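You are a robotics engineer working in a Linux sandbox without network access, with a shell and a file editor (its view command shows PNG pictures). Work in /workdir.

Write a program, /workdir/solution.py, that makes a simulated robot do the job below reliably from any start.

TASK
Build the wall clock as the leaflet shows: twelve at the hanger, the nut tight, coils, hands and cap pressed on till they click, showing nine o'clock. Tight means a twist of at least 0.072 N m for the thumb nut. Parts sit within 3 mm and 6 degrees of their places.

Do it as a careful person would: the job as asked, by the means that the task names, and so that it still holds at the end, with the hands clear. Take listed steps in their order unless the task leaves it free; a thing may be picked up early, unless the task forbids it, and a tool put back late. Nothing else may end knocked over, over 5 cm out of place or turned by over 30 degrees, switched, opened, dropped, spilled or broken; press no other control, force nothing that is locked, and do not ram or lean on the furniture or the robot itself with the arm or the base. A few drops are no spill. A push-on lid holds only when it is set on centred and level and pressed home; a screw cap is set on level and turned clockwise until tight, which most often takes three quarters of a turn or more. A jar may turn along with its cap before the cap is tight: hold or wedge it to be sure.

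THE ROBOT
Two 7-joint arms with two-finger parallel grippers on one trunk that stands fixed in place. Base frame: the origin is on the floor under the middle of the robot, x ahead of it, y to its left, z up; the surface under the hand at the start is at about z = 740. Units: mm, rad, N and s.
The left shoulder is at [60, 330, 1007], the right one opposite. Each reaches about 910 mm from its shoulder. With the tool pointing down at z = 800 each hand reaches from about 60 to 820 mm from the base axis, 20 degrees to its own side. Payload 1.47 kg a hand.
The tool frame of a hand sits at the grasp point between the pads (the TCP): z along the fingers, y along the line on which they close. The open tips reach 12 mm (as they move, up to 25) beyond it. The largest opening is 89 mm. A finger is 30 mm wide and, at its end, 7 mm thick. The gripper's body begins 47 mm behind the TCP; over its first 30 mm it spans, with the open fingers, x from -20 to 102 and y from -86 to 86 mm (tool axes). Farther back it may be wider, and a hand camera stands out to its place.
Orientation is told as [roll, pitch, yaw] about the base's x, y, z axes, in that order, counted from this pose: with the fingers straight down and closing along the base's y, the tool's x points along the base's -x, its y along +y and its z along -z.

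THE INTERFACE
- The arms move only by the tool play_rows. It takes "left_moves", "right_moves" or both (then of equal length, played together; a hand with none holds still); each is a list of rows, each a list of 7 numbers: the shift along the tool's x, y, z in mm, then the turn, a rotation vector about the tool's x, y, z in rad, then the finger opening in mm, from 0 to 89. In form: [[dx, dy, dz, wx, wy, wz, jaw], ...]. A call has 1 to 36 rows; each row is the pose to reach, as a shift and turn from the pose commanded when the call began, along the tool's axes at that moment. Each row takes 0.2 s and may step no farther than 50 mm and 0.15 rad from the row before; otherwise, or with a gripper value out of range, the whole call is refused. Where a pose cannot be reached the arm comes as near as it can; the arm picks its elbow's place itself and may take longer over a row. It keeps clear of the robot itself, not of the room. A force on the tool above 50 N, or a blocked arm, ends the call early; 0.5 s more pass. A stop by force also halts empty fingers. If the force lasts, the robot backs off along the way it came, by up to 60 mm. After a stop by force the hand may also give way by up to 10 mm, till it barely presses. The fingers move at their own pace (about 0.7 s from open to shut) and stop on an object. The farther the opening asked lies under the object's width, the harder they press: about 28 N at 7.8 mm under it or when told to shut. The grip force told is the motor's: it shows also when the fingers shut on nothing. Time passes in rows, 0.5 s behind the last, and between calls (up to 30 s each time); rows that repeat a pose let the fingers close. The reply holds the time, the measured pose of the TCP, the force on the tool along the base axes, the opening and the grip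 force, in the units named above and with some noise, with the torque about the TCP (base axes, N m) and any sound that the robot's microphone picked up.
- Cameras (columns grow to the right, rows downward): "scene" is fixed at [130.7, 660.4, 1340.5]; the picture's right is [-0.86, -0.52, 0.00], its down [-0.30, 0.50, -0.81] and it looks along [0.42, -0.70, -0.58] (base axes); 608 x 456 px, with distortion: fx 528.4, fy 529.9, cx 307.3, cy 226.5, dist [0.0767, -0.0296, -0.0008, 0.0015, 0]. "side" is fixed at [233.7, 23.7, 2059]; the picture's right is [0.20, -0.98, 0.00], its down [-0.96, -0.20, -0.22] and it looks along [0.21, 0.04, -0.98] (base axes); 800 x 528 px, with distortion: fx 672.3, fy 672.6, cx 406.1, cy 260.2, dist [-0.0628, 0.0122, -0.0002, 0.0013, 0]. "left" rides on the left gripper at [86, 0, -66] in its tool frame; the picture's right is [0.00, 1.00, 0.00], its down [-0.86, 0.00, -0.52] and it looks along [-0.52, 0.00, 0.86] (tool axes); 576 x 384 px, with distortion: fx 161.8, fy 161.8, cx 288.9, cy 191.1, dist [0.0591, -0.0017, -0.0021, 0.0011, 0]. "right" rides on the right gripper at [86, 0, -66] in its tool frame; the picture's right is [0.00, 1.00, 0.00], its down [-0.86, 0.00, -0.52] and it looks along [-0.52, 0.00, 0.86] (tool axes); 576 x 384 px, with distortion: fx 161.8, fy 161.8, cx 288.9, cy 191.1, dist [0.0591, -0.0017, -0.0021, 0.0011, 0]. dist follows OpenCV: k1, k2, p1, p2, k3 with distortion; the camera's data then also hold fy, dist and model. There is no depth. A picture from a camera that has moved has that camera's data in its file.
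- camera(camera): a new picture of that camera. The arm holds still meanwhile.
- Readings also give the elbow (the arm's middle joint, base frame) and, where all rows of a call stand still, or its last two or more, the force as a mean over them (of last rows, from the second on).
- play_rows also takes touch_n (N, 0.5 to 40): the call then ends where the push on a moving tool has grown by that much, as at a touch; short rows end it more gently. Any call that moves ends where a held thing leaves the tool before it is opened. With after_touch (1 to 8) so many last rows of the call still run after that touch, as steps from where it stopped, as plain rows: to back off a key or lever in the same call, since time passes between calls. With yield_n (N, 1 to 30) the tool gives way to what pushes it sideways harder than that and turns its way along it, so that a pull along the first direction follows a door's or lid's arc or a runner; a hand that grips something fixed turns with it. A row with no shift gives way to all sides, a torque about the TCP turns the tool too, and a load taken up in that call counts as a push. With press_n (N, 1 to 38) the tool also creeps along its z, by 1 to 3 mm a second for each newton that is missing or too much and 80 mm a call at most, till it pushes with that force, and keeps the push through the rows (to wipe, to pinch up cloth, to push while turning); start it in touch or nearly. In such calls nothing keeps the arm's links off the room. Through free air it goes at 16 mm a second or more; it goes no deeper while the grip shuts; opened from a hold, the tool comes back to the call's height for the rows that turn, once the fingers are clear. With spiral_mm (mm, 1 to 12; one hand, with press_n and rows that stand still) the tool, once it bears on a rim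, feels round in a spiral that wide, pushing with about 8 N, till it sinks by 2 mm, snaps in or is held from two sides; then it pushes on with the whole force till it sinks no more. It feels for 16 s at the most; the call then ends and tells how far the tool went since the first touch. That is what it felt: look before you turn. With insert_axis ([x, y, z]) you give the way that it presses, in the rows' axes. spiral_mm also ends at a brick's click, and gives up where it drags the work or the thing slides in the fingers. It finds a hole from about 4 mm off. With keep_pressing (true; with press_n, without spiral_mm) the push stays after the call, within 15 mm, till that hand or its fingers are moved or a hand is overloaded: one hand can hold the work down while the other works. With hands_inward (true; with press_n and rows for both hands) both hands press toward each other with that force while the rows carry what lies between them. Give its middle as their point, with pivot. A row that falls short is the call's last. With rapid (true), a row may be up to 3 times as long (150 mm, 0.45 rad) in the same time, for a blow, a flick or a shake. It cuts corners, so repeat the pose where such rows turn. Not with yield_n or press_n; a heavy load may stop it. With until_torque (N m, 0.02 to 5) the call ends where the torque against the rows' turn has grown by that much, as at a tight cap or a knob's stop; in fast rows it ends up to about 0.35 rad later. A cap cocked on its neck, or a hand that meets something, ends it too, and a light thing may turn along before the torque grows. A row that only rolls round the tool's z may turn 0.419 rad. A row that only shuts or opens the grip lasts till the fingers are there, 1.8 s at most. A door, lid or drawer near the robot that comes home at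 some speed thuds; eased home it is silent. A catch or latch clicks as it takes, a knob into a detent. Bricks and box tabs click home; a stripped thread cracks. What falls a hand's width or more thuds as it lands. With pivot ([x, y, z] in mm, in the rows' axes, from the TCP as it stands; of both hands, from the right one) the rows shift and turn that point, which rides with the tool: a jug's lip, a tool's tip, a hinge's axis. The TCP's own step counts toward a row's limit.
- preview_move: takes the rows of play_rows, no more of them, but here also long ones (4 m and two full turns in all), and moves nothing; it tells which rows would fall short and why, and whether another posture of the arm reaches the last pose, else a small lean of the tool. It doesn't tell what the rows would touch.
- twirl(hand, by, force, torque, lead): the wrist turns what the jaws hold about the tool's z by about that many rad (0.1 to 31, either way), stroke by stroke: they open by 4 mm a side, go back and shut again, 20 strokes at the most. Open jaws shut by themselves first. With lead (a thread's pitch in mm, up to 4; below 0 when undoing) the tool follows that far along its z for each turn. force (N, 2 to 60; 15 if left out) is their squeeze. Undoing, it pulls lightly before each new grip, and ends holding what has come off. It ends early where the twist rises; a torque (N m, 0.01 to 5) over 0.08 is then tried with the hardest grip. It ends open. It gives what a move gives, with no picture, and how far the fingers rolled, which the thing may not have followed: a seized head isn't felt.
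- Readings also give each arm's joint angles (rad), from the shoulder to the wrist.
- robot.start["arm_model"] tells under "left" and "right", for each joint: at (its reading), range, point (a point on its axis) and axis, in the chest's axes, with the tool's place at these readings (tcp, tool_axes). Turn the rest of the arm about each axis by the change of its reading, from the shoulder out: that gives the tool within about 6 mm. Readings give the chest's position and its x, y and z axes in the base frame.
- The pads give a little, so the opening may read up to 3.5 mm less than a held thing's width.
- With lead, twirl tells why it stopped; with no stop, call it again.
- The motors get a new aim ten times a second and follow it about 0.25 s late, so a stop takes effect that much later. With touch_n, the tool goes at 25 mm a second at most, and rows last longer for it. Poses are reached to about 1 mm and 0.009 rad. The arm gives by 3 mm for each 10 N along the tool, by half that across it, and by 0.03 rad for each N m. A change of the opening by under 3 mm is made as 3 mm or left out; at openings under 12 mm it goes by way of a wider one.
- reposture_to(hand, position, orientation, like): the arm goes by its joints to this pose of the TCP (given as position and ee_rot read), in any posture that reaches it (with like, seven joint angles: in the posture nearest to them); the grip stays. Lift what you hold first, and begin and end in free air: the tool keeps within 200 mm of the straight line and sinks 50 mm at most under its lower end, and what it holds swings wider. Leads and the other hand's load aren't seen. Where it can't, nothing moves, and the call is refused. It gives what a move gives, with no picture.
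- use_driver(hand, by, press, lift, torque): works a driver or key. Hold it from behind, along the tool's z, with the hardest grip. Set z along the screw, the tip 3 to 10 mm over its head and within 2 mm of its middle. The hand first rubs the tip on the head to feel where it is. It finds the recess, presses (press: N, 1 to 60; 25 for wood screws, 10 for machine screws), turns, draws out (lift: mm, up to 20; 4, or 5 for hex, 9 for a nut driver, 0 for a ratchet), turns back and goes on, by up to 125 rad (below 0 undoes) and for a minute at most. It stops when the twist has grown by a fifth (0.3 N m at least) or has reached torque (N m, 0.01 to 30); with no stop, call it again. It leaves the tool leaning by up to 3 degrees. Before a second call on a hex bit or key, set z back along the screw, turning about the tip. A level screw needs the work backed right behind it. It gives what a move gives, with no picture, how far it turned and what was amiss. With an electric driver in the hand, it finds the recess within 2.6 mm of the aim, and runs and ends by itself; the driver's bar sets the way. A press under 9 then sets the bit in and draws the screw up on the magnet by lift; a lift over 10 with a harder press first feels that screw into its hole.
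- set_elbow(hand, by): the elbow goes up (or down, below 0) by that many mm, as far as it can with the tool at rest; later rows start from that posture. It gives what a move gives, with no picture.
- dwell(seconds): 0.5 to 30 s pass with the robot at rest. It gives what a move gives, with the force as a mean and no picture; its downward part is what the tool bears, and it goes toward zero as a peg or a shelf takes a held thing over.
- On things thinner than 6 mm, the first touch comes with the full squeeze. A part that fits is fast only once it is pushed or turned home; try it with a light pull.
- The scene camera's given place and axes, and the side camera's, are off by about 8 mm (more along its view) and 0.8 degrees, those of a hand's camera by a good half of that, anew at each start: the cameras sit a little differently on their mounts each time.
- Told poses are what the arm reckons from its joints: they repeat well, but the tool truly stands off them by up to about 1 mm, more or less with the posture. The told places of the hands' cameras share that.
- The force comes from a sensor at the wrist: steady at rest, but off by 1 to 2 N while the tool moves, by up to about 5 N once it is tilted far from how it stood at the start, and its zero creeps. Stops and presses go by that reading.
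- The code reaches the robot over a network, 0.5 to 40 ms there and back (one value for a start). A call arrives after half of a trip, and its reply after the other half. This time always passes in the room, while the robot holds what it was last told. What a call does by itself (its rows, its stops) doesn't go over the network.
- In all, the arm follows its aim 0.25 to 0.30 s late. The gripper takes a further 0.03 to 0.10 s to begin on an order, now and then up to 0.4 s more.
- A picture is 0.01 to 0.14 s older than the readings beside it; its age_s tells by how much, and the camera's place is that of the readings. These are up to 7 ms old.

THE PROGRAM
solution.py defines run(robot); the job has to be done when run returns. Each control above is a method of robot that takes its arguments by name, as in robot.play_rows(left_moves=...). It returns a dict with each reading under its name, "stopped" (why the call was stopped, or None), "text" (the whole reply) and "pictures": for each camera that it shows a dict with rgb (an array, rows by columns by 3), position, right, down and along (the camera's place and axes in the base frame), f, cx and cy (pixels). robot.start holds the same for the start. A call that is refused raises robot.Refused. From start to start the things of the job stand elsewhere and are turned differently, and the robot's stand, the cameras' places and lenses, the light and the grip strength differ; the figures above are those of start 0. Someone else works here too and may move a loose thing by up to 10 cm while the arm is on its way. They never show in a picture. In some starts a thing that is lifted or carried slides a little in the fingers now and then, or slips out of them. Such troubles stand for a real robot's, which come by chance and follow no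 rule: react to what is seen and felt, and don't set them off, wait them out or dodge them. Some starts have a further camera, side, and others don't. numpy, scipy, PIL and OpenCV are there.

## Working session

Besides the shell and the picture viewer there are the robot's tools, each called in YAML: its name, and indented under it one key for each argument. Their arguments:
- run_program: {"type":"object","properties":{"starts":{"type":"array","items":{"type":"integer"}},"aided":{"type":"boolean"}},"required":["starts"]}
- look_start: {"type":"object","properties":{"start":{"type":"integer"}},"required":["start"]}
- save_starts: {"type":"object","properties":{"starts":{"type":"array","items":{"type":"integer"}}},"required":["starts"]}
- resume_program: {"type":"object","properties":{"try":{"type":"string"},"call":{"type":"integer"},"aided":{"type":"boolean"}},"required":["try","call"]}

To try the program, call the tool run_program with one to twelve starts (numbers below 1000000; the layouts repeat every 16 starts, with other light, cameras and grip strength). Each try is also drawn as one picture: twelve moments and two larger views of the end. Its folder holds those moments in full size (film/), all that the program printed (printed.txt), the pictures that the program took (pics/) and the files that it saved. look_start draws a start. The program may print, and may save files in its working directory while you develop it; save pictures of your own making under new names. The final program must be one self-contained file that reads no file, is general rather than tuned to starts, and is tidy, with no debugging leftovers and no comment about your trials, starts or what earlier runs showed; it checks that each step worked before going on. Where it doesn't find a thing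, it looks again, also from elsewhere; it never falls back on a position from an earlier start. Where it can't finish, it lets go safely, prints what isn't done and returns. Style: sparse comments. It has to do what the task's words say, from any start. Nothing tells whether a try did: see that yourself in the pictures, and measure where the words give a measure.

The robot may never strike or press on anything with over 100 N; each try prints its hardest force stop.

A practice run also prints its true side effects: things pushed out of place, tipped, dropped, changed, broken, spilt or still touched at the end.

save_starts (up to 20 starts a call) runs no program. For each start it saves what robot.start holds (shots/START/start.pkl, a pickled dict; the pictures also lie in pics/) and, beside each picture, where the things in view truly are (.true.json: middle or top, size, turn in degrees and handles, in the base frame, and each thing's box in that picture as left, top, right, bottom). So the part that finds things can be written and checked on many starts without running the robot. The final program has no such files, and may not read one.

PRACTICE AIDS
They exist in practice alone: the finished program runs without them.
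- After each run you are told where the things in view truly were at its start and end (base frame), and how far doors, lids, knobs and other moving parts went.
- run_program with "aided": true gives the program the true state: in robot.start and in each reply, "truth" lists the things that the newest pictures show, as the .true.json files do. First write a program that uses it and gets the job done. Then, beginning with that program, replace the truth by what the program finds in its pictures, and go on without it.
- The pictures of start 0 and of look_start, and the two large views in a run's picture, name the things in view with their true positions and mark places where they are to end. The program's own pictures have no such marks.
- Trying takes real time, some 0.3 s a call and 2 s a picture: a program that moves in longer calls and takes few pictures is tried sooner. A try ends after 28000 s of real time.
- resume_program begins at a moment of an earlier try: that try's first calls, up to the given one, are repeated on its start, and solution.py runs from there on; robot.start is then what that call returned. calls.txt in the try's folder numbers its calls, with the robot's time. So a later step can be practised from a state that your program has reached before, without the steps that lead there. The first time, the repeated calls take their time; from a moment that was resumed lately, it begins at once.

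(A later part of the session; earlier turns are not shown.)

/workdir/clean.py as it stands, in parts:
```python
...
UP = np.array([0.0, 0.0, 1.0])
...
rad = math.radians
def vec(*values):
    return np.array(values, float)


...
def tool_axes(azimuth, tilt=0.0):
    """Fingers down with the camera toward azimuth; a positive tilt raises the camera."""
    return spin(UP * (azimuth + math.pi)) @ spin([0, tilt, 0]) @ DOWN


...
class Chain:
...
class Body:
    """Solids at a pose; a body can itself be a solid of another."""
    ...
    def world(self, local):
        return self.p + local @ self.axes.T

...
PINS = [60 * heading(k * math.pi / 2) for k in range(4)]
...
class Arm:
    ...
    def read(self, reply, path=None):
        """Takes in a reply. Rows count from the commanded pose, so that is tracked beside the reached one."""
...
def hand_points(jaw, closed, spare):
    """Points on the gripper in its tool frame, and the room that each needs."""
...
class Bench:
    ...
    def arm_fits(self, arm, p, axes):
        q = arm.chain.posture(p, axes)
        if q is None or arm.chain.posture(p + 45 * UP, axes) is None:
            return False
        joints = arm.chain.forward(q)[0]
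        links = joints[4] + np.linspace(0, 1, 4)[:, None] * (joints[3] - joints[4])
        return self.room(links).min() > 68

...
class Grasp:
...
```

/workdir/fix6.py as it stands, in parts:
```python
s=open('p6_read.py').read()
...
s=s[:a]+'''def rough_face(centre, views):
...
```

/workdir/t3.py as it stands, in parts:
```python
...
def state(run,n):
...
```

```bash
cd /workdir && cat dev2.py devlog.py t3.py ev.sh lg.sh s13.py s14.py s17.py s18.py; ls runs; ls runs/019_start0 | head -30
```

```text
import time as _time, traceback as _tb, functools as _ft
np.set_printoptions(precision=2, suppress=True, linewidth=200)
_G = {}
_KIND = {'coil': 'hour coil', 'nut': 'thumb nut', 'cap': 'pearl cap', 'hour': 'hour hand', 'minute': 'minute hand', 'movement': 'clock movement', 'dial': 'pink clock face', 'face': 'pink clock face', 'case': 'clock case', 'board': 'green work board'}
_CTR = {'coil': (0, 0, 8.2), 'nut': (0, 0, 4), 'cap': (0, 0, 5.7), 'hour': (12.5, 0, 3.5), 'minute': (20, 0, 3.5), 'movement': (-8, 0, 24.3), 'dial': (0, 0, 6.4), 'face': (0, 0, 6.4), 'case': (13, 0, 17), 'board': (0, 0, 5)}
_YAW = {'hour': 180, 'minute': 90, 'movement': 90, 'dial': 90, 'face': 90}
def _say(*a):
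    r = _G['r']; print('  #%d t%.0f' % (r.n, r.last.get('t', 0)), *a, flush=True); print('   >>>', *a, file=r.log, flush=True)
def _desc(b):
    if b is None: return 'None'
    s = '%s p%s yaw %.1f tilt %.0f sc %.2f' % (b.kind, b.p.round(1), math.degrees(b.yaw), math.degrees(b.tilt), b.score)
    ts = [t for t in _G['r'].truth.values() if t['name'] == _KIND.get(b.kind)]
    if ts:
        c = b.world(vec(*_CTR[b.kind])); t = min(ts, key=lambda t: np.linalg.norm(c - t['centre']))
        s += ' | err %s T%d' % ((c - t['centre']).round(1), t['tilt'])
        if b.kind in _YAW: s += ' dyaw %.1f' % wrap(math.degrees(b.yaw) - t['yaw'] - _YAW[b.kind], 360)
    return s
def _spy(owner, name, show, tag=True):
    f = owner[name] if isinstance(owner, dict) else getattr(owner, name)
    @_ft.wraps(f)
    def g(*a, **k):
        r = _G['r']; old = r.tag; t0 = _time.process_time()
        if tag: r.tag = (name, next((x if isinstance(x, str) else x.kind for x in a if isinstance(x, (str, Body))), ''), r.n)
        try: out = f(*a, **k)
        finally: r.tag = old
        if show:
            text = show(out, *a, **k)
            if text: _say(name, text, '[%.1fs]' % (_time.process_time() - t0))
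        return out
    if isinstance(owner, dict): owner[name] = g
    else: setattr(owner, name, g)
def _grasp(g): return 'None' if not g else 'az %.0f lean %.0f x_up %.2f pt %s jaw %.0f' % (math.degrees(bearing(g.axes[:, 0])), math.degrees(math.acos(-g.axes[2, 2] * .99999)), g.axes[2, 0], g.held.world(grip_of(g.body)[1]).round(1), g.jaw)
def _state(j):
    _pickle.dump(dict(bench=_flat(j.bench), mounts={a.side: a.mount for a in (j.left, j.right)}), open('s%03d.pkl' % _G['r'].n, 'wb'))
def _flat(b):
    f = lambda x: None if x is None else (x.kind, x.p, x.axes, [f(s) for s in x.solids if isinstance(s, Body)])
    return dict(board=f(b.board), case=f(b.case), face=f(b.face), movement=f(b.movement), face_on=b.face_on, movement_in=b.movement_in, spots=[(s.p, 0, s.unlike) for s in b.spots])
_g = globals()
_spy(Job, 'overview', lambda o, j: _state(j) or ' / '.join(_desc(b) for b in (j.bench.board, j.bench.case, j.bench.face, j.bench.movement)))
_spy(Job, 'prepare', lambda o, j: 'mounts %s %s' % (j.left.mount * [1, 1, 1, 100, 100, 100], j.right.mount * [1, 1, 1, 100, 100, 100]))
_spy(Job, 'survey', lambda o, j, **k: _state(j) or ' '.join('%s(%d,%d,%d|%.1f)' % (min(s.unlike, key=s.unlike.get), *s.p, min(s.unlike.values())) for s in j.bench.spots))
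_spy(Job, 'sight_face', lambda o, j, **k: _state(j) or _desc(j.bench.face))
_spy(Job, 'confirm', lambda o, j, b, l: '%s %.2f' % (b.kind, b.score), False)
_spy(Job, 'sight_case', lambda o, j: _state(j) or _desc(j.bench.case))
_spy(Job, 'sight_post', lambda o, j, *a: _state(j) or '%s clock %s' % (_desc(o[0]), _desc(j.bench.face)))
_spy(Job, 'examine', lambda o, j, k, p: _state(j) or '%s at %s -> %s' % (k, p.round(), _desc(o)))
_spy(_g, 'locate', lambda o, *a: _desc(o), False)
_spy(_g, 'on_post', lambda o, k, s, *a: '%s rise %.1f' % (_desc(o), o.p[2] - s[2]), False)
_spy(_g, 'plan_fitting', lambda o, *a: _grasp(o), False)
_spy(_g, 'plan_ferry', lambda o, *a: '%s %s' % (o[0] and o[0].side, _grasp(o[1])), False)
_spy(_g, 'plan_laying', lambda o, b, a, s: 'None' if o is None else '%s z_axis %s -> %s' % (o[0].round(1), o[1][:, 2], _desc(a.held.riding(*o))), False)
_spy(_g, 'held_as_seen', lambda o, b, v: 'expected %s seen %s' % (b.p.round(1), _desc(o)), False)
_spy(Job, 'seize', lambda o, j, a, *r: '%s width %.1f' % (a.side, a.width))
_spy(Job, 'hover', lambda o, j, *a: _state(j) or '%s' % o.round(1))
_spy(Job, 'ease_in', lambda o, j, p, *a: 'off %s' % (j.left.p - p).round(1))
_spy(Job, 'push_home', lambda o, j, g: 'fastened %s' % j.left.fastened)
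_spy(Job, 'screw_down', lambda o, j, g: 'fastened %s' % j.left.fastened)
_spy(Job, 'turn_in_place', lambda o, j, *a: 'done')
_spy(Job, 'recover', lambda o, j: 'done')
_spy(Job, 'fit_movement', lambda o, j: '%s %s' % (o, _desc(j.bench.movement)), False)
_spy(Arm, 'press', lambda o, a, f: '%s fastened %s foot %s F %s' % (f, a.fastened, a.held and a.carried.p.round(1), a.force), False)
_spy(Arm, 'lower', lambda o, a, p, *r, **k: a.held and 'short %.1f foot %s F %s' % (o, a.carried.p.round(1), a.force), False)
_fit0 = fit
def fit(body, views, *a, **k):
    p0 = body.p.copy(); out = _fit0(body, views, *a, **k)
    if len(views) == 1: _say('  fit1', out.kind, 'shift', (out.p - p0).round(1), 'tool', (views[0].tool.T @ (out.p - p0)).round(1), 'sc %.2f' % out.score)
    return out
_run0 = run
def run(robot):
    _G['r'] = robot
    import builtins, sys
    keep = open('out.txt', 'w')
    def tee(*a, file=None, flush=False):
        builtins.print(*a, file=file or keep, flush=True)
        if file is None and not str(a[0]).startswith('  #'): builtins.print('#%d' % robot.n, *a)
    _g['print'] = tee
    try: _run0(robot)
    except Exception: print(_tb.format_exc())
    _say('END')
_init0 = Job.__init__
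def _init(s, r): _init0(s, r); _G['job'] = s
Job.__init__ = _init
_has0 = held_as_seen
def held_as_seen(body, view):
    b = _G['job'].bench; ref = b.face if b.face_on else b.case
    chk = _fit0(ref.copy(), [view], (3, 2, 1.2, 0.8), SHIFTS[:2], [body])
    _say('  refcheck', ref.kind, (chk.p - ref.p).round(1), '%.2f' % chk.score)
    return _has0(body, view)


import pickle as _pickle
_ARM_MODEL = {'left': {'at': [0.47176, -0.10681, 0.03508, 2.03174, 0.00401, 1.21632, -2.63597], 'range': [[-3.05433, 3.05433], [-2.02458, 2.05949], [-3.05433, 3.05433], [-0.05236, 3.15905], [-3.05433, 3.05433], [-1.65806, 3.10669], [-3.05433, 3.05433]], 'point': [[60.0, 330.0, 0.0], [60.0, 330.0, 0.0], [32.2, 344.2, 291.3], [77.8, 318.8, 296.9], [382.3, 150.0, 250.8], [382.3, 150.0, 250.8], [448.8, 113.2, 153.8]], 'axis': [[0.0, 0.0, -1.0], [0.4545, 0.8908, 0.0], [0.0949, -0.0484, -0.9943], [0.4853, 0.8743, 0.0037], [-0.8207, 0.454, 0.3469], [0.4841, 0.875, 0.0], [-0.0002, 0.0001, 1.0]], 'slides': [False, False, False, False, False, False, False], 'tcp': [448.8, 113.2, 4.0], 'tool_axes': [[-1.0, -0.0003, -0.0002], [-0.0003, 1.0, -0.0001], [0.0002, -0.0001, -1.0]]}, 'right': {'at': [1.71636, -0.81629, -1.17286, 2.0272, -0.73775, 1.52193, -2.4014], 'range': [[-3.05433, 3.05433], [-2.02458, 2.05949], [-3.05433, 3.05433], [-0.05236, 3.15905], [-3.05433, 3.05433], [-1.65806, 3.10669], [-3.05433, 3.05433]], 'point': [[60.0, -330.0, 0.0], [60.0, -330.0, 0.0], [91.0, -541.2, 200.7], [136.8, -520.4, 215.5], [426.7, -326.3, 256.2], [426.7, -326.3, 256.2], [482.8, -275.1, 159.2]], 'axis': [[0.0, 0.0, 1.0], [-0.9894, -0.1451, 0.0], [0.1057, -0.7209, 0.685], [-0.475, 0.5686, 0.6716], [0.7376, 0.6735, -0.0485], [-0.6743, 0.7385, -0.0002], [0.0003, 0.0001, -1.0]], 'slides': [False, False, False, False, False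, False, False], 'tcp': [482.9, -275.1, 9.4], 'tool_axes': [[-1.0, 0.0001, -0.0003], [0.0001, 1.0, 0.0001], [0.0003, 0.0001, -1.0]]}}
class _Log:
    def __init__(s, robot):
        s._r = robot; s.start = dict(robot.start); s.start.setdefault('arm_model', _ARM_MODEL); s.Refused = robot.Refused; s.n = 0; s.tag = None; s.last = robot.start; s.k = 0; s.log = open('log.txt', 'w'); s.truth = {}
    def __getattr__(s, name):
        f = getattr(s._r, name)
        def call(**kw):
            r = f(**kw); s.n += 1
            if r.get('truth'):
                names = {t['name'] for t in r['truth']}
                s.truth = {k: t for k, t in s.truth.items() if t['name'] not in names}
                s.truth.update({(t['name'], tuple(t['centre'])): t for t in r['truth']})
            if name == 'camera':
                s.k += 1
                _pickle.dump(dict(s.last, pictures=r['pictures'], truth=r.get('truth'), tag=s.tag), open('c%03d.pkl' % s.n, 'wb'))
                print(s.n, 'camera', kw['camera'], s.tag, file=s.log); return r
            if 'left_position' in r: s.last = r
            short = ' '.join('%s=%s' % (k.replace('_moves', ''), np.round(v, 2).tolist() if isinstance(v, (list, float)) and 'moves' not in k else v if 'moves' not in k else (len(v), [round(x, 2) for x in v[-1]])) for k, v in kw.items() if k != 'like')
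            std = ('t:', 'left_', 'right_', 'chest', 'left joints', 'right joints')
            extra = [l for l in r['text'].split('\n') if not l.split(':')[0].endswith(('position', 'rot', 'force', 'torque', 'width', 'angles', 'elbow', 'axes', 'z of', 'truth')) and not l.startswith('t:')]
            side = 'right' if ('right_moves' in kw or 'right' in (kw.get('hand'), kw.get('camera'))) else 'left'
            print(s.n, name, short, '->', r.get('t'), *[r.get(side + k) for k in ('_position', '_ee_rot', '_force', '_ft_torque', '_gripper_width', '_gripper_force')], extra, file=s.log, flush=True)
            return r
        return call
_run = run
def run(robot):
    _run(_Log(robot))
import pickle, glob, re, sys, os, time
os.chdir('/workdir')
for _f in sorted(glob.glob('p[1-9]_*.py')): exec(compile(open(_f).read(),_f,'exec'))
np.set_printoptions(precision=2,suppress=True,linewidth=170)
DATA={2:'007_start2',**{s:f'008_start{s}' for s in (0,1,3,4,6,7,11,13,14,15)}}
def lv(run,n,mounts=None):
    r=pickle.load(open(f'runs/{run}/c{n:03d}.pkl','rb'))
    side=list(r['pictures'])[0]; p=r['pictures'][side]
    if side not in('left','right'): return None
    R=Rotation.from_euler('xyz',r[side+'_ee_rot']).as_matrix()@DOWN; t=np.array(r[side+'_position'])
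    v=View(p,t,R,r[side+'_gripper_width'],mounts[side] if mounts else np.zeros(6)); v.truth=r.get('truth'); v.tag=r.get('tag'); v.side=side; v.n=n
    return v
def views(run,mounts=None,tag=None):
    out=[]
    for l in open(f'runs/{run}/log.txt'):
        w=l.split()
        if w[1]=='camera' and w[2] in('left','right') and (tag is None or tag in l): out.append(lv(run,int(w[0]),mounts))
    return out
def group(vs):
    g={}
    for v in vs:
        if isinstance(v.tag,tuple): g.setdefault((v.tag[0],tuple(v.tag[1])),[]).append(v)
    return g
def montage(ims, cols, path='v/a.png'):
    h=max(i.shape[0] for i in ims); w=max(i.shape[1] for i in ims); rows=(len(ims)+cols-1)//cols
    o=np.zeros((rows*h,cols*w,3),np.uint8)
    for k,i in enumerate(ims): o[(k//cols)*h:(k//cols)*h+i.shape[0],(k%cols)*w:(k%cols)*w+i.shape[1]]=np.clip(i,0,255)
    cv2.imwrite(path,o[:,:,::-1])
def zoom(v,c,half,S,pts=(),gamma=1.0,text=None):
    u0,v0=np.clip(np.round(v.project(np.array(c,float))).astype(int),0,[576,384])-half
    pad=cv2.copyMakeBorder(v.rgb,200,200,200,200,0)
    im=np.clip(cv2.resize(pad[v0+200:v0+200+2*half,u0+200:u0+200+2*half],None,fx=S,fy=S,interpolation=cv2.INTER_CUBIC),0,255)
    im=(255*(im/255.)**gamma).astype(np.uint8)
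    cols=[(255,0,0),(0,0,255),(255,0,255),(0,200,255),(255,255,0),(0,255,0)]
    for k,P in enumerate(pts):
        for uv in (v.project(np.array(P,float).reshape(-1,3))-[u0,v0]+0.5)*S-0.5: cv2.circle(im,tuple(np.round(uv).astype(int)),1,cols[k%6],-1)
    if text: cv2.putText(im,str(text),(2,11),0,0.4,(255,255,0),1)
    return im
def elev(v,c,z0,z1,half,S,gamma=1.0):
    d=v.place-np.array([c[0],c[1],0]); d[2]=0; d=unit(d); e=np.cross(UP,d)
    a,b=np.meshgrid(np.arange(-half,half,1/S),np.arange(z1,z0,-1/S))
    uv=v.project(vec(c[0],c[1],0)+a[...,None]*e+b[...,None]*UP).astype(np.float32)
    im=(255*(np.clip(cv2.remap(v.rgb,uv[...,0],uv[...,1],cv2.INTER_CUBIC),0,255)/255)**gamma).astype(np.uint8)
    for z in range(z0,z1):
        if z%2==0:
            for y in range(-half+half%2,half,2): cv2.circle(im,(int((y+half)*S),int((z1-z)*S)),2 if (z%10==0 or y==0) else 1,(255,0,0) if z%10==0 else (0,0,255),-1)
    return im
MOUNTS=pickle.load(open('mounts.pkl','rb'))
KIND={'hour coil':'coil','thumb nut':'nut','pearl cap':'cap','hour hand':'hour','minute hand':'minute','clock movement':'movement'}
def true_body(t):
    k=KIND[t['name']]; yaw=rad(t['yaw'])+{'hour':math.pi,'minute':math.pi/2,'movement':math.pi/2}.get(k,0)
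    off={'hour':12.5,'minute':20,'movement':-8}.get(k,0)
    return Body(k,vec(*t['centre'][:2],t['foot_top_z'][0])-off*heading(yaw),spin(UP*yaw))
def truth_of(vs,name,c):
    ts=[t for v in vs for t in v.truth if t['name']==name]
    return min(ts,key=lambda t:np.linalg.norm(np.array(t['centre'])-c)) if ts else None
def ortho(v,b,z,xs,ys,S,gamma=0.7):
    x,y=np.meshgrid(np.arange(xs[0],xs[1],1/S),np.arange(ys[1],ys[0],-1/S))
    uv=v.project(b.world(np.stack([x,y,z+0*x],-1))).astype(np.float32)
    im=(255*(np.clip(cv2.remap(v.rgb,uv[...,0],uv[...,1],cv2.INTER_CUBIC),0,255)/255)**gamma).astype(np.uint8)
    for xx in range(xs[0],xs[1],2):
        for yy in range(ys[0],ys[1],2): cv2.circle(im,(int((xx-xs[0])*S),int((ys[1]-yy)*S)),1 if xx%10==0 or yy==0 else 0,(255,0,0),-1)
    return im
def state(run,n):
    fs=sorted(glob.glob(f'runs/{run}/s[0-9]*.pkl')); f=min(fs,key=lambda f:abs(int(re.search(r's(\d+)\.pkl',f)[1])-n))
    d=pickle.load(open(f,'rb')); b=Bench()
    def mk(x):
        if x is None: return None
        o=Body(x[0],x[1],x[2]); o.solids=o.solids+[mk(s) for s in x[3]]; return o
    for k in('board','case','face','movement'): setattr(b,k,mk(d['bench'][k]))
    b.face_on=d['bench']['face_on']; b.movement_in=d['bench'].get('movement_in',False)
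    for p,st,un in d['bench']['spots']:
        s=Spot(p); s.unlike=un; b.spots.append(s)
    return b,d['mounts']
def tagged(run,name,mounts=None):
    g={}
    for l in open(f'runs/{run}/log.txt'):
        w=l.split()
        if len(w)>3 and w[1]=='camera' and f"('{name}'" in l: g.setdefault(eval(l[l.index('('):]),[]).append(int(w[0]))
    return g
#!/bin/sh
# ev.sh RUN lo hi [pattern] [width]
awk -v lo=$2 -v hi=$3 '{if ($1 ~ /^#[0-9]+$/) n=substr($1,2)+0; if (n>=lo && n<=hi) print}' /workdir/runs/$1/out.txt | grep -E "${4:-.}" | sed -E 's/ \[[0-9.]+s\]$//; s/^ +//; s/ t[0-9]+ / /; s/\[ +/[/g; s/ +/ /g' | cut -c1-${5:-170}
#!/bin/sh
# lg.sh RUN lo hi : raw log between calls
awk -v lo=$2 -v hi=$3 '{if ($1 ~ /^[0-9]+$/) n=$1; if (n>=lo && n<=hi) print}' /workdir/runs/$1/log.txt | sed 's/; the commanded pose now lies on the row.s line, as far along as the tool got//; s/the force on the tool changed by as much as was asked/TOUCH/; s/play_rows //' | cut -c1-${4:-230}
exec(open('/workdir/t3.py').read())
run=sys.argv[1]; ims=[]
G=tagged(run,'examine')
for n in map(int,sys.argv[2].split(',')):
    key=[k for k,v in G.items() if v[0]-3<=n<=v[-1]+1][-1]; b,m=state(run,G[key][-1]); vs=[lv(run,k,m) for k in G[key]]
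    name=[k for k,v in KIND.items() if v==key[1]][0]; t=truth_of(vs,name,vs[0].tcp)
    ims+=[zoom(v,t['centre'],50,2,[],gamma=0.8,text=(v.n,v.side)) for v in vs]+[np.zeros((200,200,3))]*(7-len(vs))
montage(ims,7)
exec(open('/workdir/t3.py').read())
want=sys.argv[1].split(',')
for run in sys.argv[2:]:
  run=os.path.basename(run.rstrip('/'))
  for key,ns in tagged(run,'examine').items():
    k=key[1]
    if k not in want: continue
    b,m=state(run,ns[-1]); vs=[lv(run,n,m) for n in ns]
    name=[n for n,v in KIND.items() if v==k][0]; t=truth_of(vs,name,vs[0].tcp)
    if t is None or not vs[0].sees(np.array(t['centre'])): continue
    for use in ([vs[:4]]+([vs] if len(vs)>4 and k=='cap' else [])):
        t0=time.time(); c=np.array(t['centre'],float)
        place=c+vec(-18,-5,0) if k=='movement' else update_spots(b,use,k,c)
        if place is None: print(run,ns[-1],k,'no spot'); continue
        x=locate(k,place,b,use); r=[locate('nut' if k=='coil' else 'coil',place,b,use)] if k in('coil','nut') else []
        ctr=x.world({'coil':(0,0,8.2),'nut':(0,0,4),'cap':(0,0,5.7),'hour':(12.5,0,3.5),'minute':(20,0,3.5),'movement':(-8,0,24.3)}[k]*np.ones(3))
        alt=r
        print(run,ns[-1],len(use),k,'err',(ctr-c).round(1),'tilt',t['tilt'],round(57.3*x.tilt),'sc %.2f'%x.score,[(round(57.3*y.tilt),round(float(y.score),2)) for y in alt[:2]],'%.1f'%(time.time()-t0))
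exec(open('/workdir/t3.py').read())
run=sys.argv[1]; name=sys.argv[2]
last=None
for f in sorted(glob.glob(f'runs/{run}/c*.pkl')):
    r=pickle.load(open(f,'rb'))
    for t in r.get('truth') or []:
        if name in t['name']:
            key=(tuple(t['centre']),t['tilt'])
            if key!=last: print(f[-8:-4],{k:v for k,v in t.items() if k not in('box','name')}); last=key
exec(open('/workdir/t3.py').read())
run=sys.argv[1]; ns=list(map(int,sys.argv[2].split(',')))
ims=[]
for n in ns:
    im=lv(run,n).rgb.copy().astype(np.uint8); cv2.putText(im,str(n),(3,14),0,0.5,(255,255,0),1); ims.append(im)
montage(ims,int(sys.argv[3]) if len(sys.argv)>3 else 2)
002_start0
003_start0
004_start0
005_start0
006_start0
007_start2
008_start0
008_start1
008_start11
008_start13
008_start14
008_start15
008_start3
008_start4
008_start6
008_start7
009_start10
010_start10
011_start10
012_start10
013_start10
014_start10
015_start10
016_start0
016_start1
016_start2
016_start3
016_start4
016_start7
017_start2
018_start0
018_start1
018_start2
019_start0
019_start1
019_start2
c004.pkl
c006.pkl
c011.pkl
c013.pkl
c017.pkl
c019.pkl
c024.pkl
c026.pkl
c028.pkl
c030.pkl
c035.pkl
c037.pkl
c039.pkl
c041.pkl
c044.pkl
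c048.pkl
c050.pkl
c053.pkl
c055.pkl
c057.pkl
c059.pkl
c063.pkl
c065.pkl
c067.pkl
c071.pkl
c073.pkl
c083.pkl
c087.pkl
c089.pkl
c093.pkl
```

```bash
cd /workdir && ./ev.sh 019_start0 130 470 'press|push_home|on_post|sight_post|ease_in|Once|lower|held_as|plan_fit' 190 | head -130
```

```text
#131 lower short 2.1 foot [558.3 89.9 776.7] F [0.5 -0.2 0.6]
#131 ease_in off [-0.2 0.1 0.6]
#147 sight_post pin p[617.5 90.4 776. ] yaw 0.0 tilt 0 sc 0.30 clock face p[558.1 89.8 776. ] yaw -0.1 tilt 0 sc 0.29 | err [0.1 -0.2 0.4] T0 dyaw -0.1
#155 plan_fitting az -30 lean 0 x_up 0.00 pt [7.5 -0. 23.9] jaw 33
#165 held_as_seen expected [617.7 90.2 793.9] seen coil p[617.7 90.2 792.8] yaw 22.2 tilt 0 sc 0.00 | err [-1.3 0.2 -1. ] T0
#167 lower short 1.6 foot [617.2 90.4 780.1] F [-0.5 -0.3 0.6]
#167 ease_in off [-0.4 0. 0.1]
#169 press 22.0 fastened True foot [616.9 90.8 777.1] F [1.3 -2.2 0.5]
#179 sight_post pin p[618.6 92. 776. ] yaw 0.0 tilt 0 sc 0.17 clock face p[558.9 90.7 776. ] yaw 0.2 tilt 0 sc 0.29 | err [0.9 -0.3 0.4] T0 dyaw 0.2
#179 on_post coil p[618.6 92. 780.7] yaw -3.5 tilt 0 sc 0.27 | err [0.6 1. 0.9] T0 rise 0.7
#185 sight_post pin p[557.8 150.4 776. ] yaw 0.0 tilt 0 sc 0.35 clock face p[558.6 90.5 776. ] yaw -0.0 tilt 0 sc 0.31 | err [0.6 -0.5 0.4] T0 dyaw -0.0
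#193 plan_fitting az -0 lean 0 x_up 0.00 pt [7.5 -0. 23.9] jaw 33
#200 held_as_seen expected [557.4 150.5 793. ] seen coil p[557.4 150.5 795.8] yaw 75.2 tilt 0 sc 0.00 | err [0.4 -0.5 -0. ] T1
#202 lower short 3.3 foot [558.3 150.2 781.8] F [-0.3 -0.5 0.5]
#202 ease_in off [0.5 -0.3 1.8]
#204 press 22.0 fastened True foot [557.9 150.5 780.4] F [0.3 -0.7 0.5]
#212 sight_post pin p[558.5 152.3 776. ] yaw 0.0 tilt 0 sc 0.20 clock face p[558.6 90.4 776. ] yaw -0.5 tilt 0 sc 0.32 | err [0.6 -0.6 0.4] T0 dyaw -0.5
#212 on_post coil p[558.5 152.3 779.4] yaw -4.7 tilt 0 sc 0.24 | err [0.5 1.3 -0.4] T0 rise -0.6
#218 sight_post pin p[497.3 90.9 776. ] yaw 0.0 tilt 0 sc 0.21 clock face p[558.4 90.4 776. ] yaw -0.6 tilt 0 sc 0.34 | err [0.4 -0.6 0.4] T0 dyaw -0.6
#226 plan_fitting None
#238 lower short -0.0 foot [542.9 -70.4 751.5] F [0.3 -0.3 0.9]
#248 plan_fitting None
#260 lower short 0.4 foot [542.9 -55.1 751.9] F [0.3 -0.2 1. ]
#270 plan_fitting None
#282 lower short 0.4 foot [558. -55.6 751.9] F [-0.1 -0.3 1.3]
#292 plan_fitting None
#304 lower short -0.0 foot [557.8 -55.6 751.5] F [-0.4 0. 0.5]
#314 plan_fitting None
#326 lower short 0.5 foot [558. -55.5 752. ] F [-0.1 -0.7 1. ]
#336 plan_fitting az -45 lean 0 x_up 0.00 pt [7.5 0. 23.9] jaw 33
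Once more, as the coil lies awkwardly in the fingers
#347 lower short 0.2 foot [557.5 -55.1 751.7] F [0. -0.3 0.4]
#355 sight_post pin p[497.8 90. 776. ] yaw 0.0 tilt 0 sc 0.27 clock face p[558.4 90.3 776. ] yaw -0.7 tilt 0 sc 0.33 | err [0.4 -0.7 0.4] T0 dyaw -0.7
#365 plan_fitting az -45 lean 0 x_up 0.00 pt [7.5 0. 23.9] jaw 33
#374 held_as_seen expected [498.2 89.5 794.1] seen coil p[498.2 89.5 794.8] yaw -134.8 tilt 0 sc 0.00 | err [0.2 -0.5 0. ] T1
#376 lower short 3.2 foot [497.9 90.2 781.7] F [0. -0.1 0.9]
#376 ease_in off [0.1 0.2 1.7]
#378 press 22.0 fastened True foot [497.4 90.4 778.4] F [0.9 0. 0.4]
#386 sight_post pin p[497.4 92.5 776. ] yaw 0.0 tilt 0 sc 0.22 clock face p[558.5 90.4 776. ] yaw -0.7 tilt 0 sc 0.33 | err [0.5 -0.6 0.4] T0 dyaw -0.7
#386 on_post coil p[497.4 92.5 782.5] yaw 1.0 tilt 0 sc 0.23 | err [0.4 1.5 0.7] T0 rise 2.5
#392 sight_post pin p[558.2 30.7 776. ] yaw 0.0 tilt 0 sc 0.32 clock face p[558.5 90.6 776. ] yaw -0.7 tilt 0 sc 0.29 | err [0.5 -0.4 0.4] T0 dyaw -0.7
```

```bash
cd /workdir && grep -h -E "press_n" runs/019_start*/log.txt | sed 's/play_rows //; s/insert_axis=\[[^]]*\]//' | cut -c1-260 | head -90
```

```text
168 left=(6, [0.0, 0.0, 0.0, 0.0, 0.0, 0.0, 0.0]) press_n=22.0  -> 351.4 [609.5, 90.6, 805.4] [0.009, 0.021, 3.129] [-0.7, -1.3, 22.1] [0.16, -0.01, 0.0] 20.3 28.0 ['heard: snap']
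169 left=(8, [0.0, 0.0, 0.0, 0.0, 0.0, 0.0, 0.0]) press_n=1.0  -> 353.6 [609.5, 90.9, 805.7] [0.002, 0.004, 3.13] [1.3, -2.2, 0.5] [0.02, -0.1, 0.0] 20.3 27.4 []
203 left=(6, [0.0, 0.0, 0.0, 0.0, 0.0, 0.0, 0.0]) press_n=22.0  -> 426.9 [557.7, 142.9, 805.1] [0.01, -0.002, -1.585] [-2.5, 0.3, 25.0] [0.27, 0.27, 0.03] 20.3 27.8 ['heard: snap']
204 left=(8, [0.0, 0.0, 0.0, 0.0, 0.0, 0.0, 0.0]) press_n=1.0  -> 429.1 [557.8, 142.8, 805.2] [0.0, 0.002, -1.586] [0.3, -0.7, 0.5] [0.09, -0.06, 0.01] 20.3 27.9 []
377 left=(6, [0.0, 0.0, 0.0, 0.0, 0.0, 0.0, 0.0]) press_n=22.0  -> 894.9 [504.8, 90.7, 805.0] [-0.005, -0.009, 0.012] [-1.5, 1.0, 24.5] [0.24, 0.41, 0.01] 21.6 28.2 ['heard: snap']
378 left=(8, [0.0, 0.0, 0.0, 0.0, 0.0, 0.0, 0.0]) press_n=1.0  -> 897.0 [504.8, 90.5, 805.5] [-0.001, -0.002, 0.012] [0.9, 0.0, 0.4] [0.0, 0.01, 0.0] 21.6 27.7 ['heard: pop']
696 left=(6, [0.0, 0.0, 0.0, 0.0, 0.0, 0.0, 0.0]) press_n=22.0  -> 1636.1 [557.9, 38.5, 805.4] [-0.009, 0.011, 1.597] [-1.0, -0.4, 22.0] [0.04, 0.13, 0.0] 22.1 27.9 ['heard: snap']
697 left=(8, [0.0, 0.0, 0.0, 0.0, 0.0, 0.0, 0.0]) press_n=1.0  -> 1638.2 [557.6, 38.6, 805.5] [0.002, 0.002, 1.597] [0.8, -1.8, 0.4] [-0.08, -0.07, 0.0] 21.6 27.7 []
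768 left=(6, [0.0, 0.0, 0.0, 0.0, 0.0, 0.0, 0.0]) press_n=22.0  -> 1920.3 [557.2, 91.8, 813.5] [0.017, -0.012, -1.471] [-2.5, 0.7, 23.8] [0.03, 0.13, 0.06] 13.5 28.1 ['heard: snap']
769 left=(8, [0.0, 0.0, 0.0, 0.0, 0.0, 0.0, 0.0]) press_n=1.0  -> 1922.4 [557.1, 92.0, 813.6] [0.005, -0.005, -1.473] [1.2, -1.8, 0.5] [-0.09, -0.06, 0.05] 13.5 28.1 []
823 left=(35, [-0.03, 0.01, -0.03, 0.0, 0.0, 0.0, 0.0]) press_n=3.0 -> 2050.5 [557.3, 92.4, 824.9] [0.002, 0.002, -3.082] [0.1, -0.1, 1.4] [0.02, 0.03, -0.01] 12.0 28.7 []
825 left=(6, [0.0, 0.0, 0.0, 0.0, 0.0, 0.0, 0.0]) press_n=22.0  -> 2053.6 [557.4, 92.6, 821.0] [0.01, 0.021, -3.081] [1.0, 0.4, 19.9] [0.03, 0.03, 0.03] 12.0 27.7 ['heard: snap']
826 left=(8, [0.0, 0.0, 0.0, 0.0, 0.0, 0.0, 0.0]) press_n=1.0  -> 2055.8 [557.0, 92.6, 821.1] [0.004, 0.005, -3.082] [2.5, -1.9, 0.3] [-0.01, -0.04, 0.04] 12.0 27.3 []
864 left=(6, [0.0, 0.0, 0.0, 0.0, 0.0, 0.0, 0.0]) press_n=22.0  -> 2138.8 [556.9, 92.6, 828.4] [-0.002, 0.025, 2.646] [0.7, -0.4, 20.2] [0.02, 0.0, 0.01] 12.5 27.8 ['heard: snap']
865 left=(8, [0.0, 0.0, 0.0, 0.0, 0.0, 0.0, 0.0]) press_n=1.0  -> 2141.0 [557.2, 92.4, 828.6] [0.0, 0.005, 2.646] [3.4, -1.4, -0.3] [0.0, -0.07, 0.0] 12.5 28.0 []
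152 left=(35, [0.09, 0.08, -0.06, 0.0, 0.0, 0.0, 0.0]) press_n=3.0 -> 325.4 [586.8, 209.2, 815.9] [-0.017, -0.026, 2.758] [0.7, -0.9, 2.8] [-0.09, -0.02, 0.06] 7.8 28.1 []
154 left=(35, [0.0, 0.0, 0.0, 0.0, 0.0, 0.0, 0.0]) press_n=3.0 -> 334.5 [586.9, 209.4, 812.2] [-0.016, -0.03, 2.754] [0.6, 1.0, 1.8] [-0.04, 0.07, -0.09] 7.1 27.7 []
193 left=(6, [0.0, 0.0, 0.0, 0.0, 0.0, 0.0, 0.0]) press_n=22.0  -> 415.1 [608.3, 141.6, 805.2] [0.005, 0.017, 3.114] [3.5, -1.0, 20.5] [0.15, 0.25, 0.0] 20.5 28.0 ['heard: snap']
194 left=(8, [0.0, 0.0, 0.0, 0.0, 0.0, 0.0, 0.0]) press_n=1.0  -> 417.3 [608.5, 141.6, 805.3] [0.003, 0.007, 3.112] [3.4, -1.2, -0.8] [0.0, -0.12, -0.03] 20.5 28.2 []
232 left=(6, [0.0, 0.0, 0.0, 0.0, 0.0, 0.0, 0.0]) press_n=22.0  -> 499.9 [556.0, 193.6, 805.3] [0.012, -0.002, -1.616] [-2.2, 0.1, 23.1] [0.23, 0.13, 0.0] 22.0 28.2 ['heard: snap']
233 left=(8, [0.0, 0.0, 0.0, 0.0, 0.0, 0.0, 0.0]) press_n=1.0  -> 502.1 [555.5, 193.7, 805.4] [0.003, -0.002, -1.616] [2.4, -1.0, 0.0] [0.03, -0.17, -0.01] 22.0 27.8 []
270 left=(6, [0.0, 0.0, 0.0, 0.0, 0.0, 0.0, 0.0]) press_n=22.0  -> 577.4 [503.5, 140.6, 805.3] [-0.005, -0.013, 0.014] [-1.8, 0.0, 23.0] [0.16, 0.27, 0.05] 21.1 28.1 ['heard: snap']
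271 left=(8, [0.0, 0.0, 0.0, 0.0, 0.0, 0.0, 0.0]) press_n=1.0  -> 579.6 [503.5, 140.7, 805.4] [-0.002, -0.005, 0.014] [2.7, -0.8, 1.3] [0.01, -0.07, 0.01] 21.1 28.3 []
303 left=(6, [0.0, 0.0, 0.0, 0.0, 0.0, 0.0, 0.0]) press_n=22.0  -> 648.5 [556.3, 88.4, 805.9] [-0.018, 0.01, 1.58] [-0.3, 0.4, 26.2] [0.21, 0.0, -0.01] 20.5 27.4 ['heard: snap']
304 left=(8, [0.0, 0.0, 0.0, 0.0, 0.0, 0.0, 0.0]) press_n=1.0  -> 650.7 [556.5, 88.3, 806.0] [-0.004, 0.007, 1.581] [1.4, -2.2, 1.9] [-0.08, -0.13, 0.02] 20.5 28.0 []
426 left=(6, [0.0, 0.0, 0.0, 0.0, 0.0, 0.0, 0.0]) press_n=22.0  -> 1066.8 [556.3, 140.8, 814.4] [0.018, -0.007, -1.569] [-0.2, 0.0, 20.1] [-0.01, 0.08, -0.01] 13.9 27.9 ['heard: snap']
427 left=(8, [0.0, 0.0, 0.0, 0.0, 0.0, 0.0, 0.0]) press_n=1.0  -> 1069.0 [555.9, 140.8, 814.5] [0.0, 0.0, -1.569] [0.2, -0.2, 0.6] [0.0, 0.01, -0.02] 13.9 28.1 []
484 left=(6, [0.0, 0.0, 0.0, 0.0, 0.0, 0.0, 0.0]) press_n=22.0  -> 1207.7 [555.3, 141.2, 821.5] [0.009, 0.016, 3.069] [-0.4, 0.7, 21.4] [-0.01, 0.04, -0.04] 12.1 28.3 ['heard: snap']
485 left=(8, [0.0, 0.0, 0.0, 0.0, 0.0, 0.0, 0.0]) press_n=1.0  -> 1209.9 [554.9, 141.1, 821.4] [0.004, 0.0, 3.068] [3.1, -0.5, 0.2] [-0.06, -0.05, -0.03] 12.1 28.4 []
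527 left=(6, [0.0, 0.0, 0.0, 0.0, 0.0, 0.0, 0.0]) press_n=22.0  -> 1301.5 [555.7, 141.0, 829.2] [0.0, 0.023, 2.765] [-0.1, 0.6, 22.0] [0.0, 0.06, -0.02] 12.4 27.3 ['heard: snap']
528 left=(8, [0.0, 0.0, 0.0, 0.0, 0.0, 0.0, 0.0]) press_n=1.0  -> 1303.7 [555.9, 141.0, 829.3] [0.0, 0.005, 2.764] [2.7, -1.5, 0.1] [-0.04, -0.04, -0.01] 12.4 28.0 []
198 left=(6, [0.0, 0.0, 0.0, 0.0, 0.0, 0.0, 0.0]) press_n=22.0  -> 415.4 [610.2, 89.8, 805.8] [0.005, 0.023, -3.103] [-1.1, 0.3, 22.2] [0.16, -0.12, -0.01] 20.3 27.6 ['heard: snap']
199 left=(8, [0.0, 0.0, 0.0, 0.0, 0.0, 0.0, 0.0]) press_n=1.0  -> 417.6 [610.2, 89.9, 806.0] [0.001, 0.005, -3.103] [1.7, -1.5, 1.3] [0.03, -0.22, 0.01] 20.3 28.0 []
237 left=(6, [0.0, 0.0, 0.0, 0.0, 0.0, 0.0, 0.0]) press_n=22.0  -> 497.6 [557.0, 142.2, 805.5] [0.016, -0.007, -1.628] [-2.2, -1.0, 22.7] [0.2, 0.09, 0.0] 22.0 27.9 ['heard: snap']
238 left=(8, [0.0, 0.0, 0.0, 0.0, 0.0, 0.0, 0.0]) press_n=1.0  -> 499.8 [556.7, 142.4, 805.6] [0.007, -0.007, -1.63] [1.7, -1.8, 0.3] [-0.03, -0.13, 0.0] 22.0 27.8 []
279 left=(6, [0.0, 0.0, 0.0, 0.0, 0.0, 0.0, 0.0]) press_n=22.0  -> 582.7 [504.9, 90.8, 805.5] [-0.006, -0.007, -0.018] [-1.3, 0.2, 22.7] [0.18, 0.21, 0.03] 21.2 27.6 []
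280 left=(8, [0.0, 0.0, 0.0, 0.0, 0.0, 0.0, 0.0]) press_n=1.0  -> 584.9 [504.5, 90.8, 805.6] [-0.002, 0.002, -0.017] [-0.5, 0.2, 2.4] [0.04, -0.05, 0.02] 21.2 27.7 []
281 left=(6, [0.0, 0.0, 0.0, 0.0, 0.0, 0.0, 0.0]) press_n=28.0  -> 586.6 [504.3, 90.8, 805.3] [-0.005, -0.009, -0.017] [-2.8, 2.1, 30.9] [0.29, 0.37, 0.04] 21.2 27.6 []
282 left=(8, [0.0, 0.0, 0.0, 0.0, 0.0, 0.0, 0.0]) press_n=1.0  -> 588.8 [504.5, 90.8, 805.6] [-0.003, 0.003, -0.017] [0.2, -0.1, 0.4] [0.03, -0.03, 0.01] 21.2 28.1 []
287 left=(6, [0.0, 0.0, 0.0, 0.0, 0.0, 0.0, 2.0]) press_n=30.0  -> 598.2 [497.4, 90.5, 820.3] [-0.012, -0.024, -0.019] [-3.3, 2.0, 33.2] [0.17, 0.06, 0.0] 0.0 21.9 ['heard: snap']
288 left=(8, [0.0, 0.0, 0.0, 0.0, 0.0, 0.0, 2.0]) press_n=1.0  -> 600.6 [496.5, 90.8, 821.3] [-0.004, 0.002, -0.021] [0.0, -0.1, -0.3] [0.02, 0.0, 0.0] 0.7 0.1 ['stopped in row 8 (left hand): the held thing left the tool; the commanded pose is now the measured
623 left=(6, [0.0, 0.0, 0.0, 0.0, 0.0, 0.0, 0.0]) press_n=22.0  -> 1540.9 [556.9, 38.7, 805.5] [-0.015, 0.009, 1.564] [-0.5, 0.4, 21.5] [0.08, 0.16, -0.05] 20.3 28.0 ['heard: snap']
624 left=(8, [0.0, 0.0, 0.0, 0.0, 0.0, 0.0, 0.0]) press_n=1.0  -> 1543.1 [556.3, 38.3, 805.9] [-0.005, 0.002, 1.564] [2.2, -1.9, -0.4] [-0.03, -0.1, 0.0] 20.3 28.0 []
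719 left=(35, [0.05, -0.03, -0.03, 0.0, 0.0, 0.0, 0.0]) press_n=3.0 -> 1897.1 [556.2, 90.5, 816.0] [0.002, 0.002, -1.513] [-0.2, -1.2, 2.8] [0.04, -0.05, 0.01] 14.0 27.7 []
721 left=(6, [0.0, 0.0, 0.0, 0.0, 0.0, 0.0, 0.0]) press_n=22.0  -> 1900.3 [555.9, 90.4, 813.5] [0.012, -0.009, -1.511] [-2.0, -0.8, 22.9] [0.08, 0.11, 0.04] 14.0 27.7 ['heard: snap']
722 left=(8, [0.0, 0.0, 0.0, 0.0, 0.0, 0.0, 0.0]) press_n=1.0  -> 1902.5 [555.9, 90.3, 813.5] [0.004, -0.002, -1.513] [1.0, -2.9, -0.1] [0.0, -0.11, 0.05] 14.0 27.6 []
778 left=(6, [0.0, 0.0, 0.0, 0.0, 0.0, 0.0, 0.0]) press_n=22.0  -> 2033.9 [555.7, 91.0, 821.2] [0.003, 0.024, 3.035] [-0.6, -0.2, 21.7] [0.13, -0.02, -0.02] 12.1 27.8 ['heard: snap']
779 left=(8, [0.0, 0.0, 0.0, 0.0, 0.0, 0.0, 0.0]) press_n=1.0  -> 2036.1 [555.6, 91.1, 821.4] [-0.004, 0.009, 3.035] [3.0, -2.0, -0.8] [0.06, -0.16, -0.01] 12.1 28.3 []
966 left=(35, [-0.07, 0.01, 0.02, 0.0, 0.0, 0.0, 0.0]) press_n=3.0 -> 2480.5 [557.7, 90.7, 830.7] [0.005, -0.002, 2.656] [-0.3, -0.6, 3.0] [0.02, -0.02, 0.01] 12.8 27.8 []
968 left=(6, [0.0, 0.0, 0.0, 0.0, 0.0, 0.0, 0.0]) press_n=22.0  -> 2484.0 [557.3, 91.1, 827.9] [0.002, 0.019, 2.656] [-0.1, 0.0, 21.8] [0.06, -0.03, -0.02] 12.8 28.0 ['heard: snap']
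969 left=(8, [0.0, 0.0, 0.0, 0.0, 0.0, 0.0, 0.0]) press_n=1.0  -> 2486.2 [557.4, 90.8, 827.8] [0.004, 0.003, 2.656] [3.2, -2.6, 0.2] [0.01, -0.13, -0.02] 12.8 27.9 []
```

```bash
cd /workdir && cat > s22.py <<'EOF'
exec(open('/workdir/t3.py').read())
exec(open('devlog.py').read().split('class _Log')[0])
class R: start={'arm_model':_ARM_MODEL,'chest axes':np.eye(3),'chest position':[0,0,1007]}
class A:
    def __init__(s,side): s.side=side; s.chain=Chain(R.start,side); s.shoulder=s.chain.points[0]; s.jaw=89; s.p=vec(500,0,900)
L,Rr=A('left'),A('right')
if __name__=='__main__':
  for run,n,pin in (('019_start0',248,2),('019_start2',326,3)):
    b,m=state(run,n); clock=b.face
    print(run,[s.p.round() for s in b.spots])
    seat=clock.world(PINS[pin]+4*UP)
    for across in (0,4,7.5,-7.5,10):
      row=[]
      for az in range(-180,180,15):
        g=Grasp(Body('coil',seat),tool_axes(rad(az)),across,1.0,1)
        pts,needs=hand_points(27,21,0); W=g.p+pts@g.axes.T
        room=b.room(W)-needs; k=room.argmin()
        row.append('%5.1f%s'%(room[k],' ' if b.arm_fits(L,g.p,g.axes) else '*'))
      print(across,''.join(row))
EOF
python3 s22.py
```

```text
019_start0 [array([363., -50., 740.]), array([ 431., -104.,  740.]), array([ 519., -138.,  752.]), array([608., -83., 752.]), array([ 627., -181.,  752.]), array([ 646., -198.,  740.]), array([ 733., -175.,  740.]), array([450., -32., 740.]), array([461.,  51., 752.]), array([ 519., -137.,  752.]), array([499., -96., 752.]), array([544., -70., 752.])]
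0  -3.9  -4.0  -4.0  -4.0  -3.8  -4.0  -3.6  -4.0  -3.6  -4.0  -4.0  -3.7  -3.9  -4.0  -4.0  -4.0  -3.8  -4.0  -3.6  -4.0  -3.6  -4.0  -4.0* -3.7 
4  -2.6  -3.6  -3.4  -3.4  -4.0  -4.0  -3.9  -4.0  -3.8  -4.0  -3.7  -4.0  -4.0  -3.8  -4.0  -4.0  -3.8  -4.0  -4.0  -4.0  -4.0  -3.7  -3.5* -3.9 
7.5   0.8  -3.4  -4.0  -3.5  -4.0  -4.0  -4.0  -4.0  -4.0  -3.4  -4.0  -4.0  -4.0  -3.9  -4.0  -3.5  -4.0  -4.0  -3.9  -4.0  -4.0  -3.4  -4.0* -3.1 
-7.5  -4.0  -3.9  -4.0  -3.5  -4.0  -4.0  -3.9  -4.0  -4.0  -3.4  -4.0  -3.1   0.8  -3.4  -4.0  -3.5  -4.0  -4.0  -4.0  -4.0  -4.0  -3.4  -4.0* -4.0 
10   2.0  -1.2  -3.8  -4.0  -3.8  -4.0  -3.7  -4.0  -3.6  -4.0  -4.0  -3.7  -3.9  -4.0  -4.0  -4.0  -3.8  -4.0  -4.0  -4.0  -3.6  -4.0  -4.0* -0.9 
019_start2 [array([ 445., -169.,  740.]), array([ 543., -154.,  752.]), array([ 583., -205.,  740.]), array([ 679., -130.,  752.]), array([ 736., -148.,  740.]), array([743., -96., 740.]), array([758., -98., 740.]), array([759., -81., 740.]), array([451., -61., 740.]), array([545., -84., 752.])]
0  -3.6  -4.0  -3.7  -4.0  -4.0  -3.8  -3.8  -3.9  -4.0  -4.0  -3.7  -4.0  -3.6  -4.0  -3.7  -4.0  -4.0  -3.8  -3.8  -3.9  -4.0  -4.0  -3.7* -4.0 
4  -4.0  -4.0  -4.0  -3.6  -3.5  -3.8  -2.5  -3.7  -3.4  -3.5  -4.0  -4.0  -4.0  -4.0  -3.8  -4.0  -3.8  -4.0  -4.0  -3.9  -3.9  -4.0  -3.8* -4.0 
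7.5  -4.0  -3.9  -4.0  -3.5  -4.0  -3.1   0.9  -3.3  -4.0  -3.5  -4.0  -3.9  -4.0  -3.9  -4.0  -3.5  -4.0  -4.0  -3.9  -4.0  -4.0  -3.5  -4.0* -3.9 
-7.5  -4.0  -3.9  -4.0  -3.5  -4.0  -4.0  -3.9  -4.0  -4.0  -3.5  -4.0  -3.9  -4.0  -3.9  -4.0  -3.5  -4.0  -3.1   0.9  -3.3  -4.0  -3.5  -4.0* -3.9 
10  -3.9  -4.0  -3.7  -4.0  -3.9  -1.0   2.0  -1.1  -3.8  -4.0  -3.7  -4.0  -3.7  -4.0  -3.7  -4.0  -4.0  -3.8  -3.8  -3.9  -4.0  -4.0  -3.7* -4.0 
```

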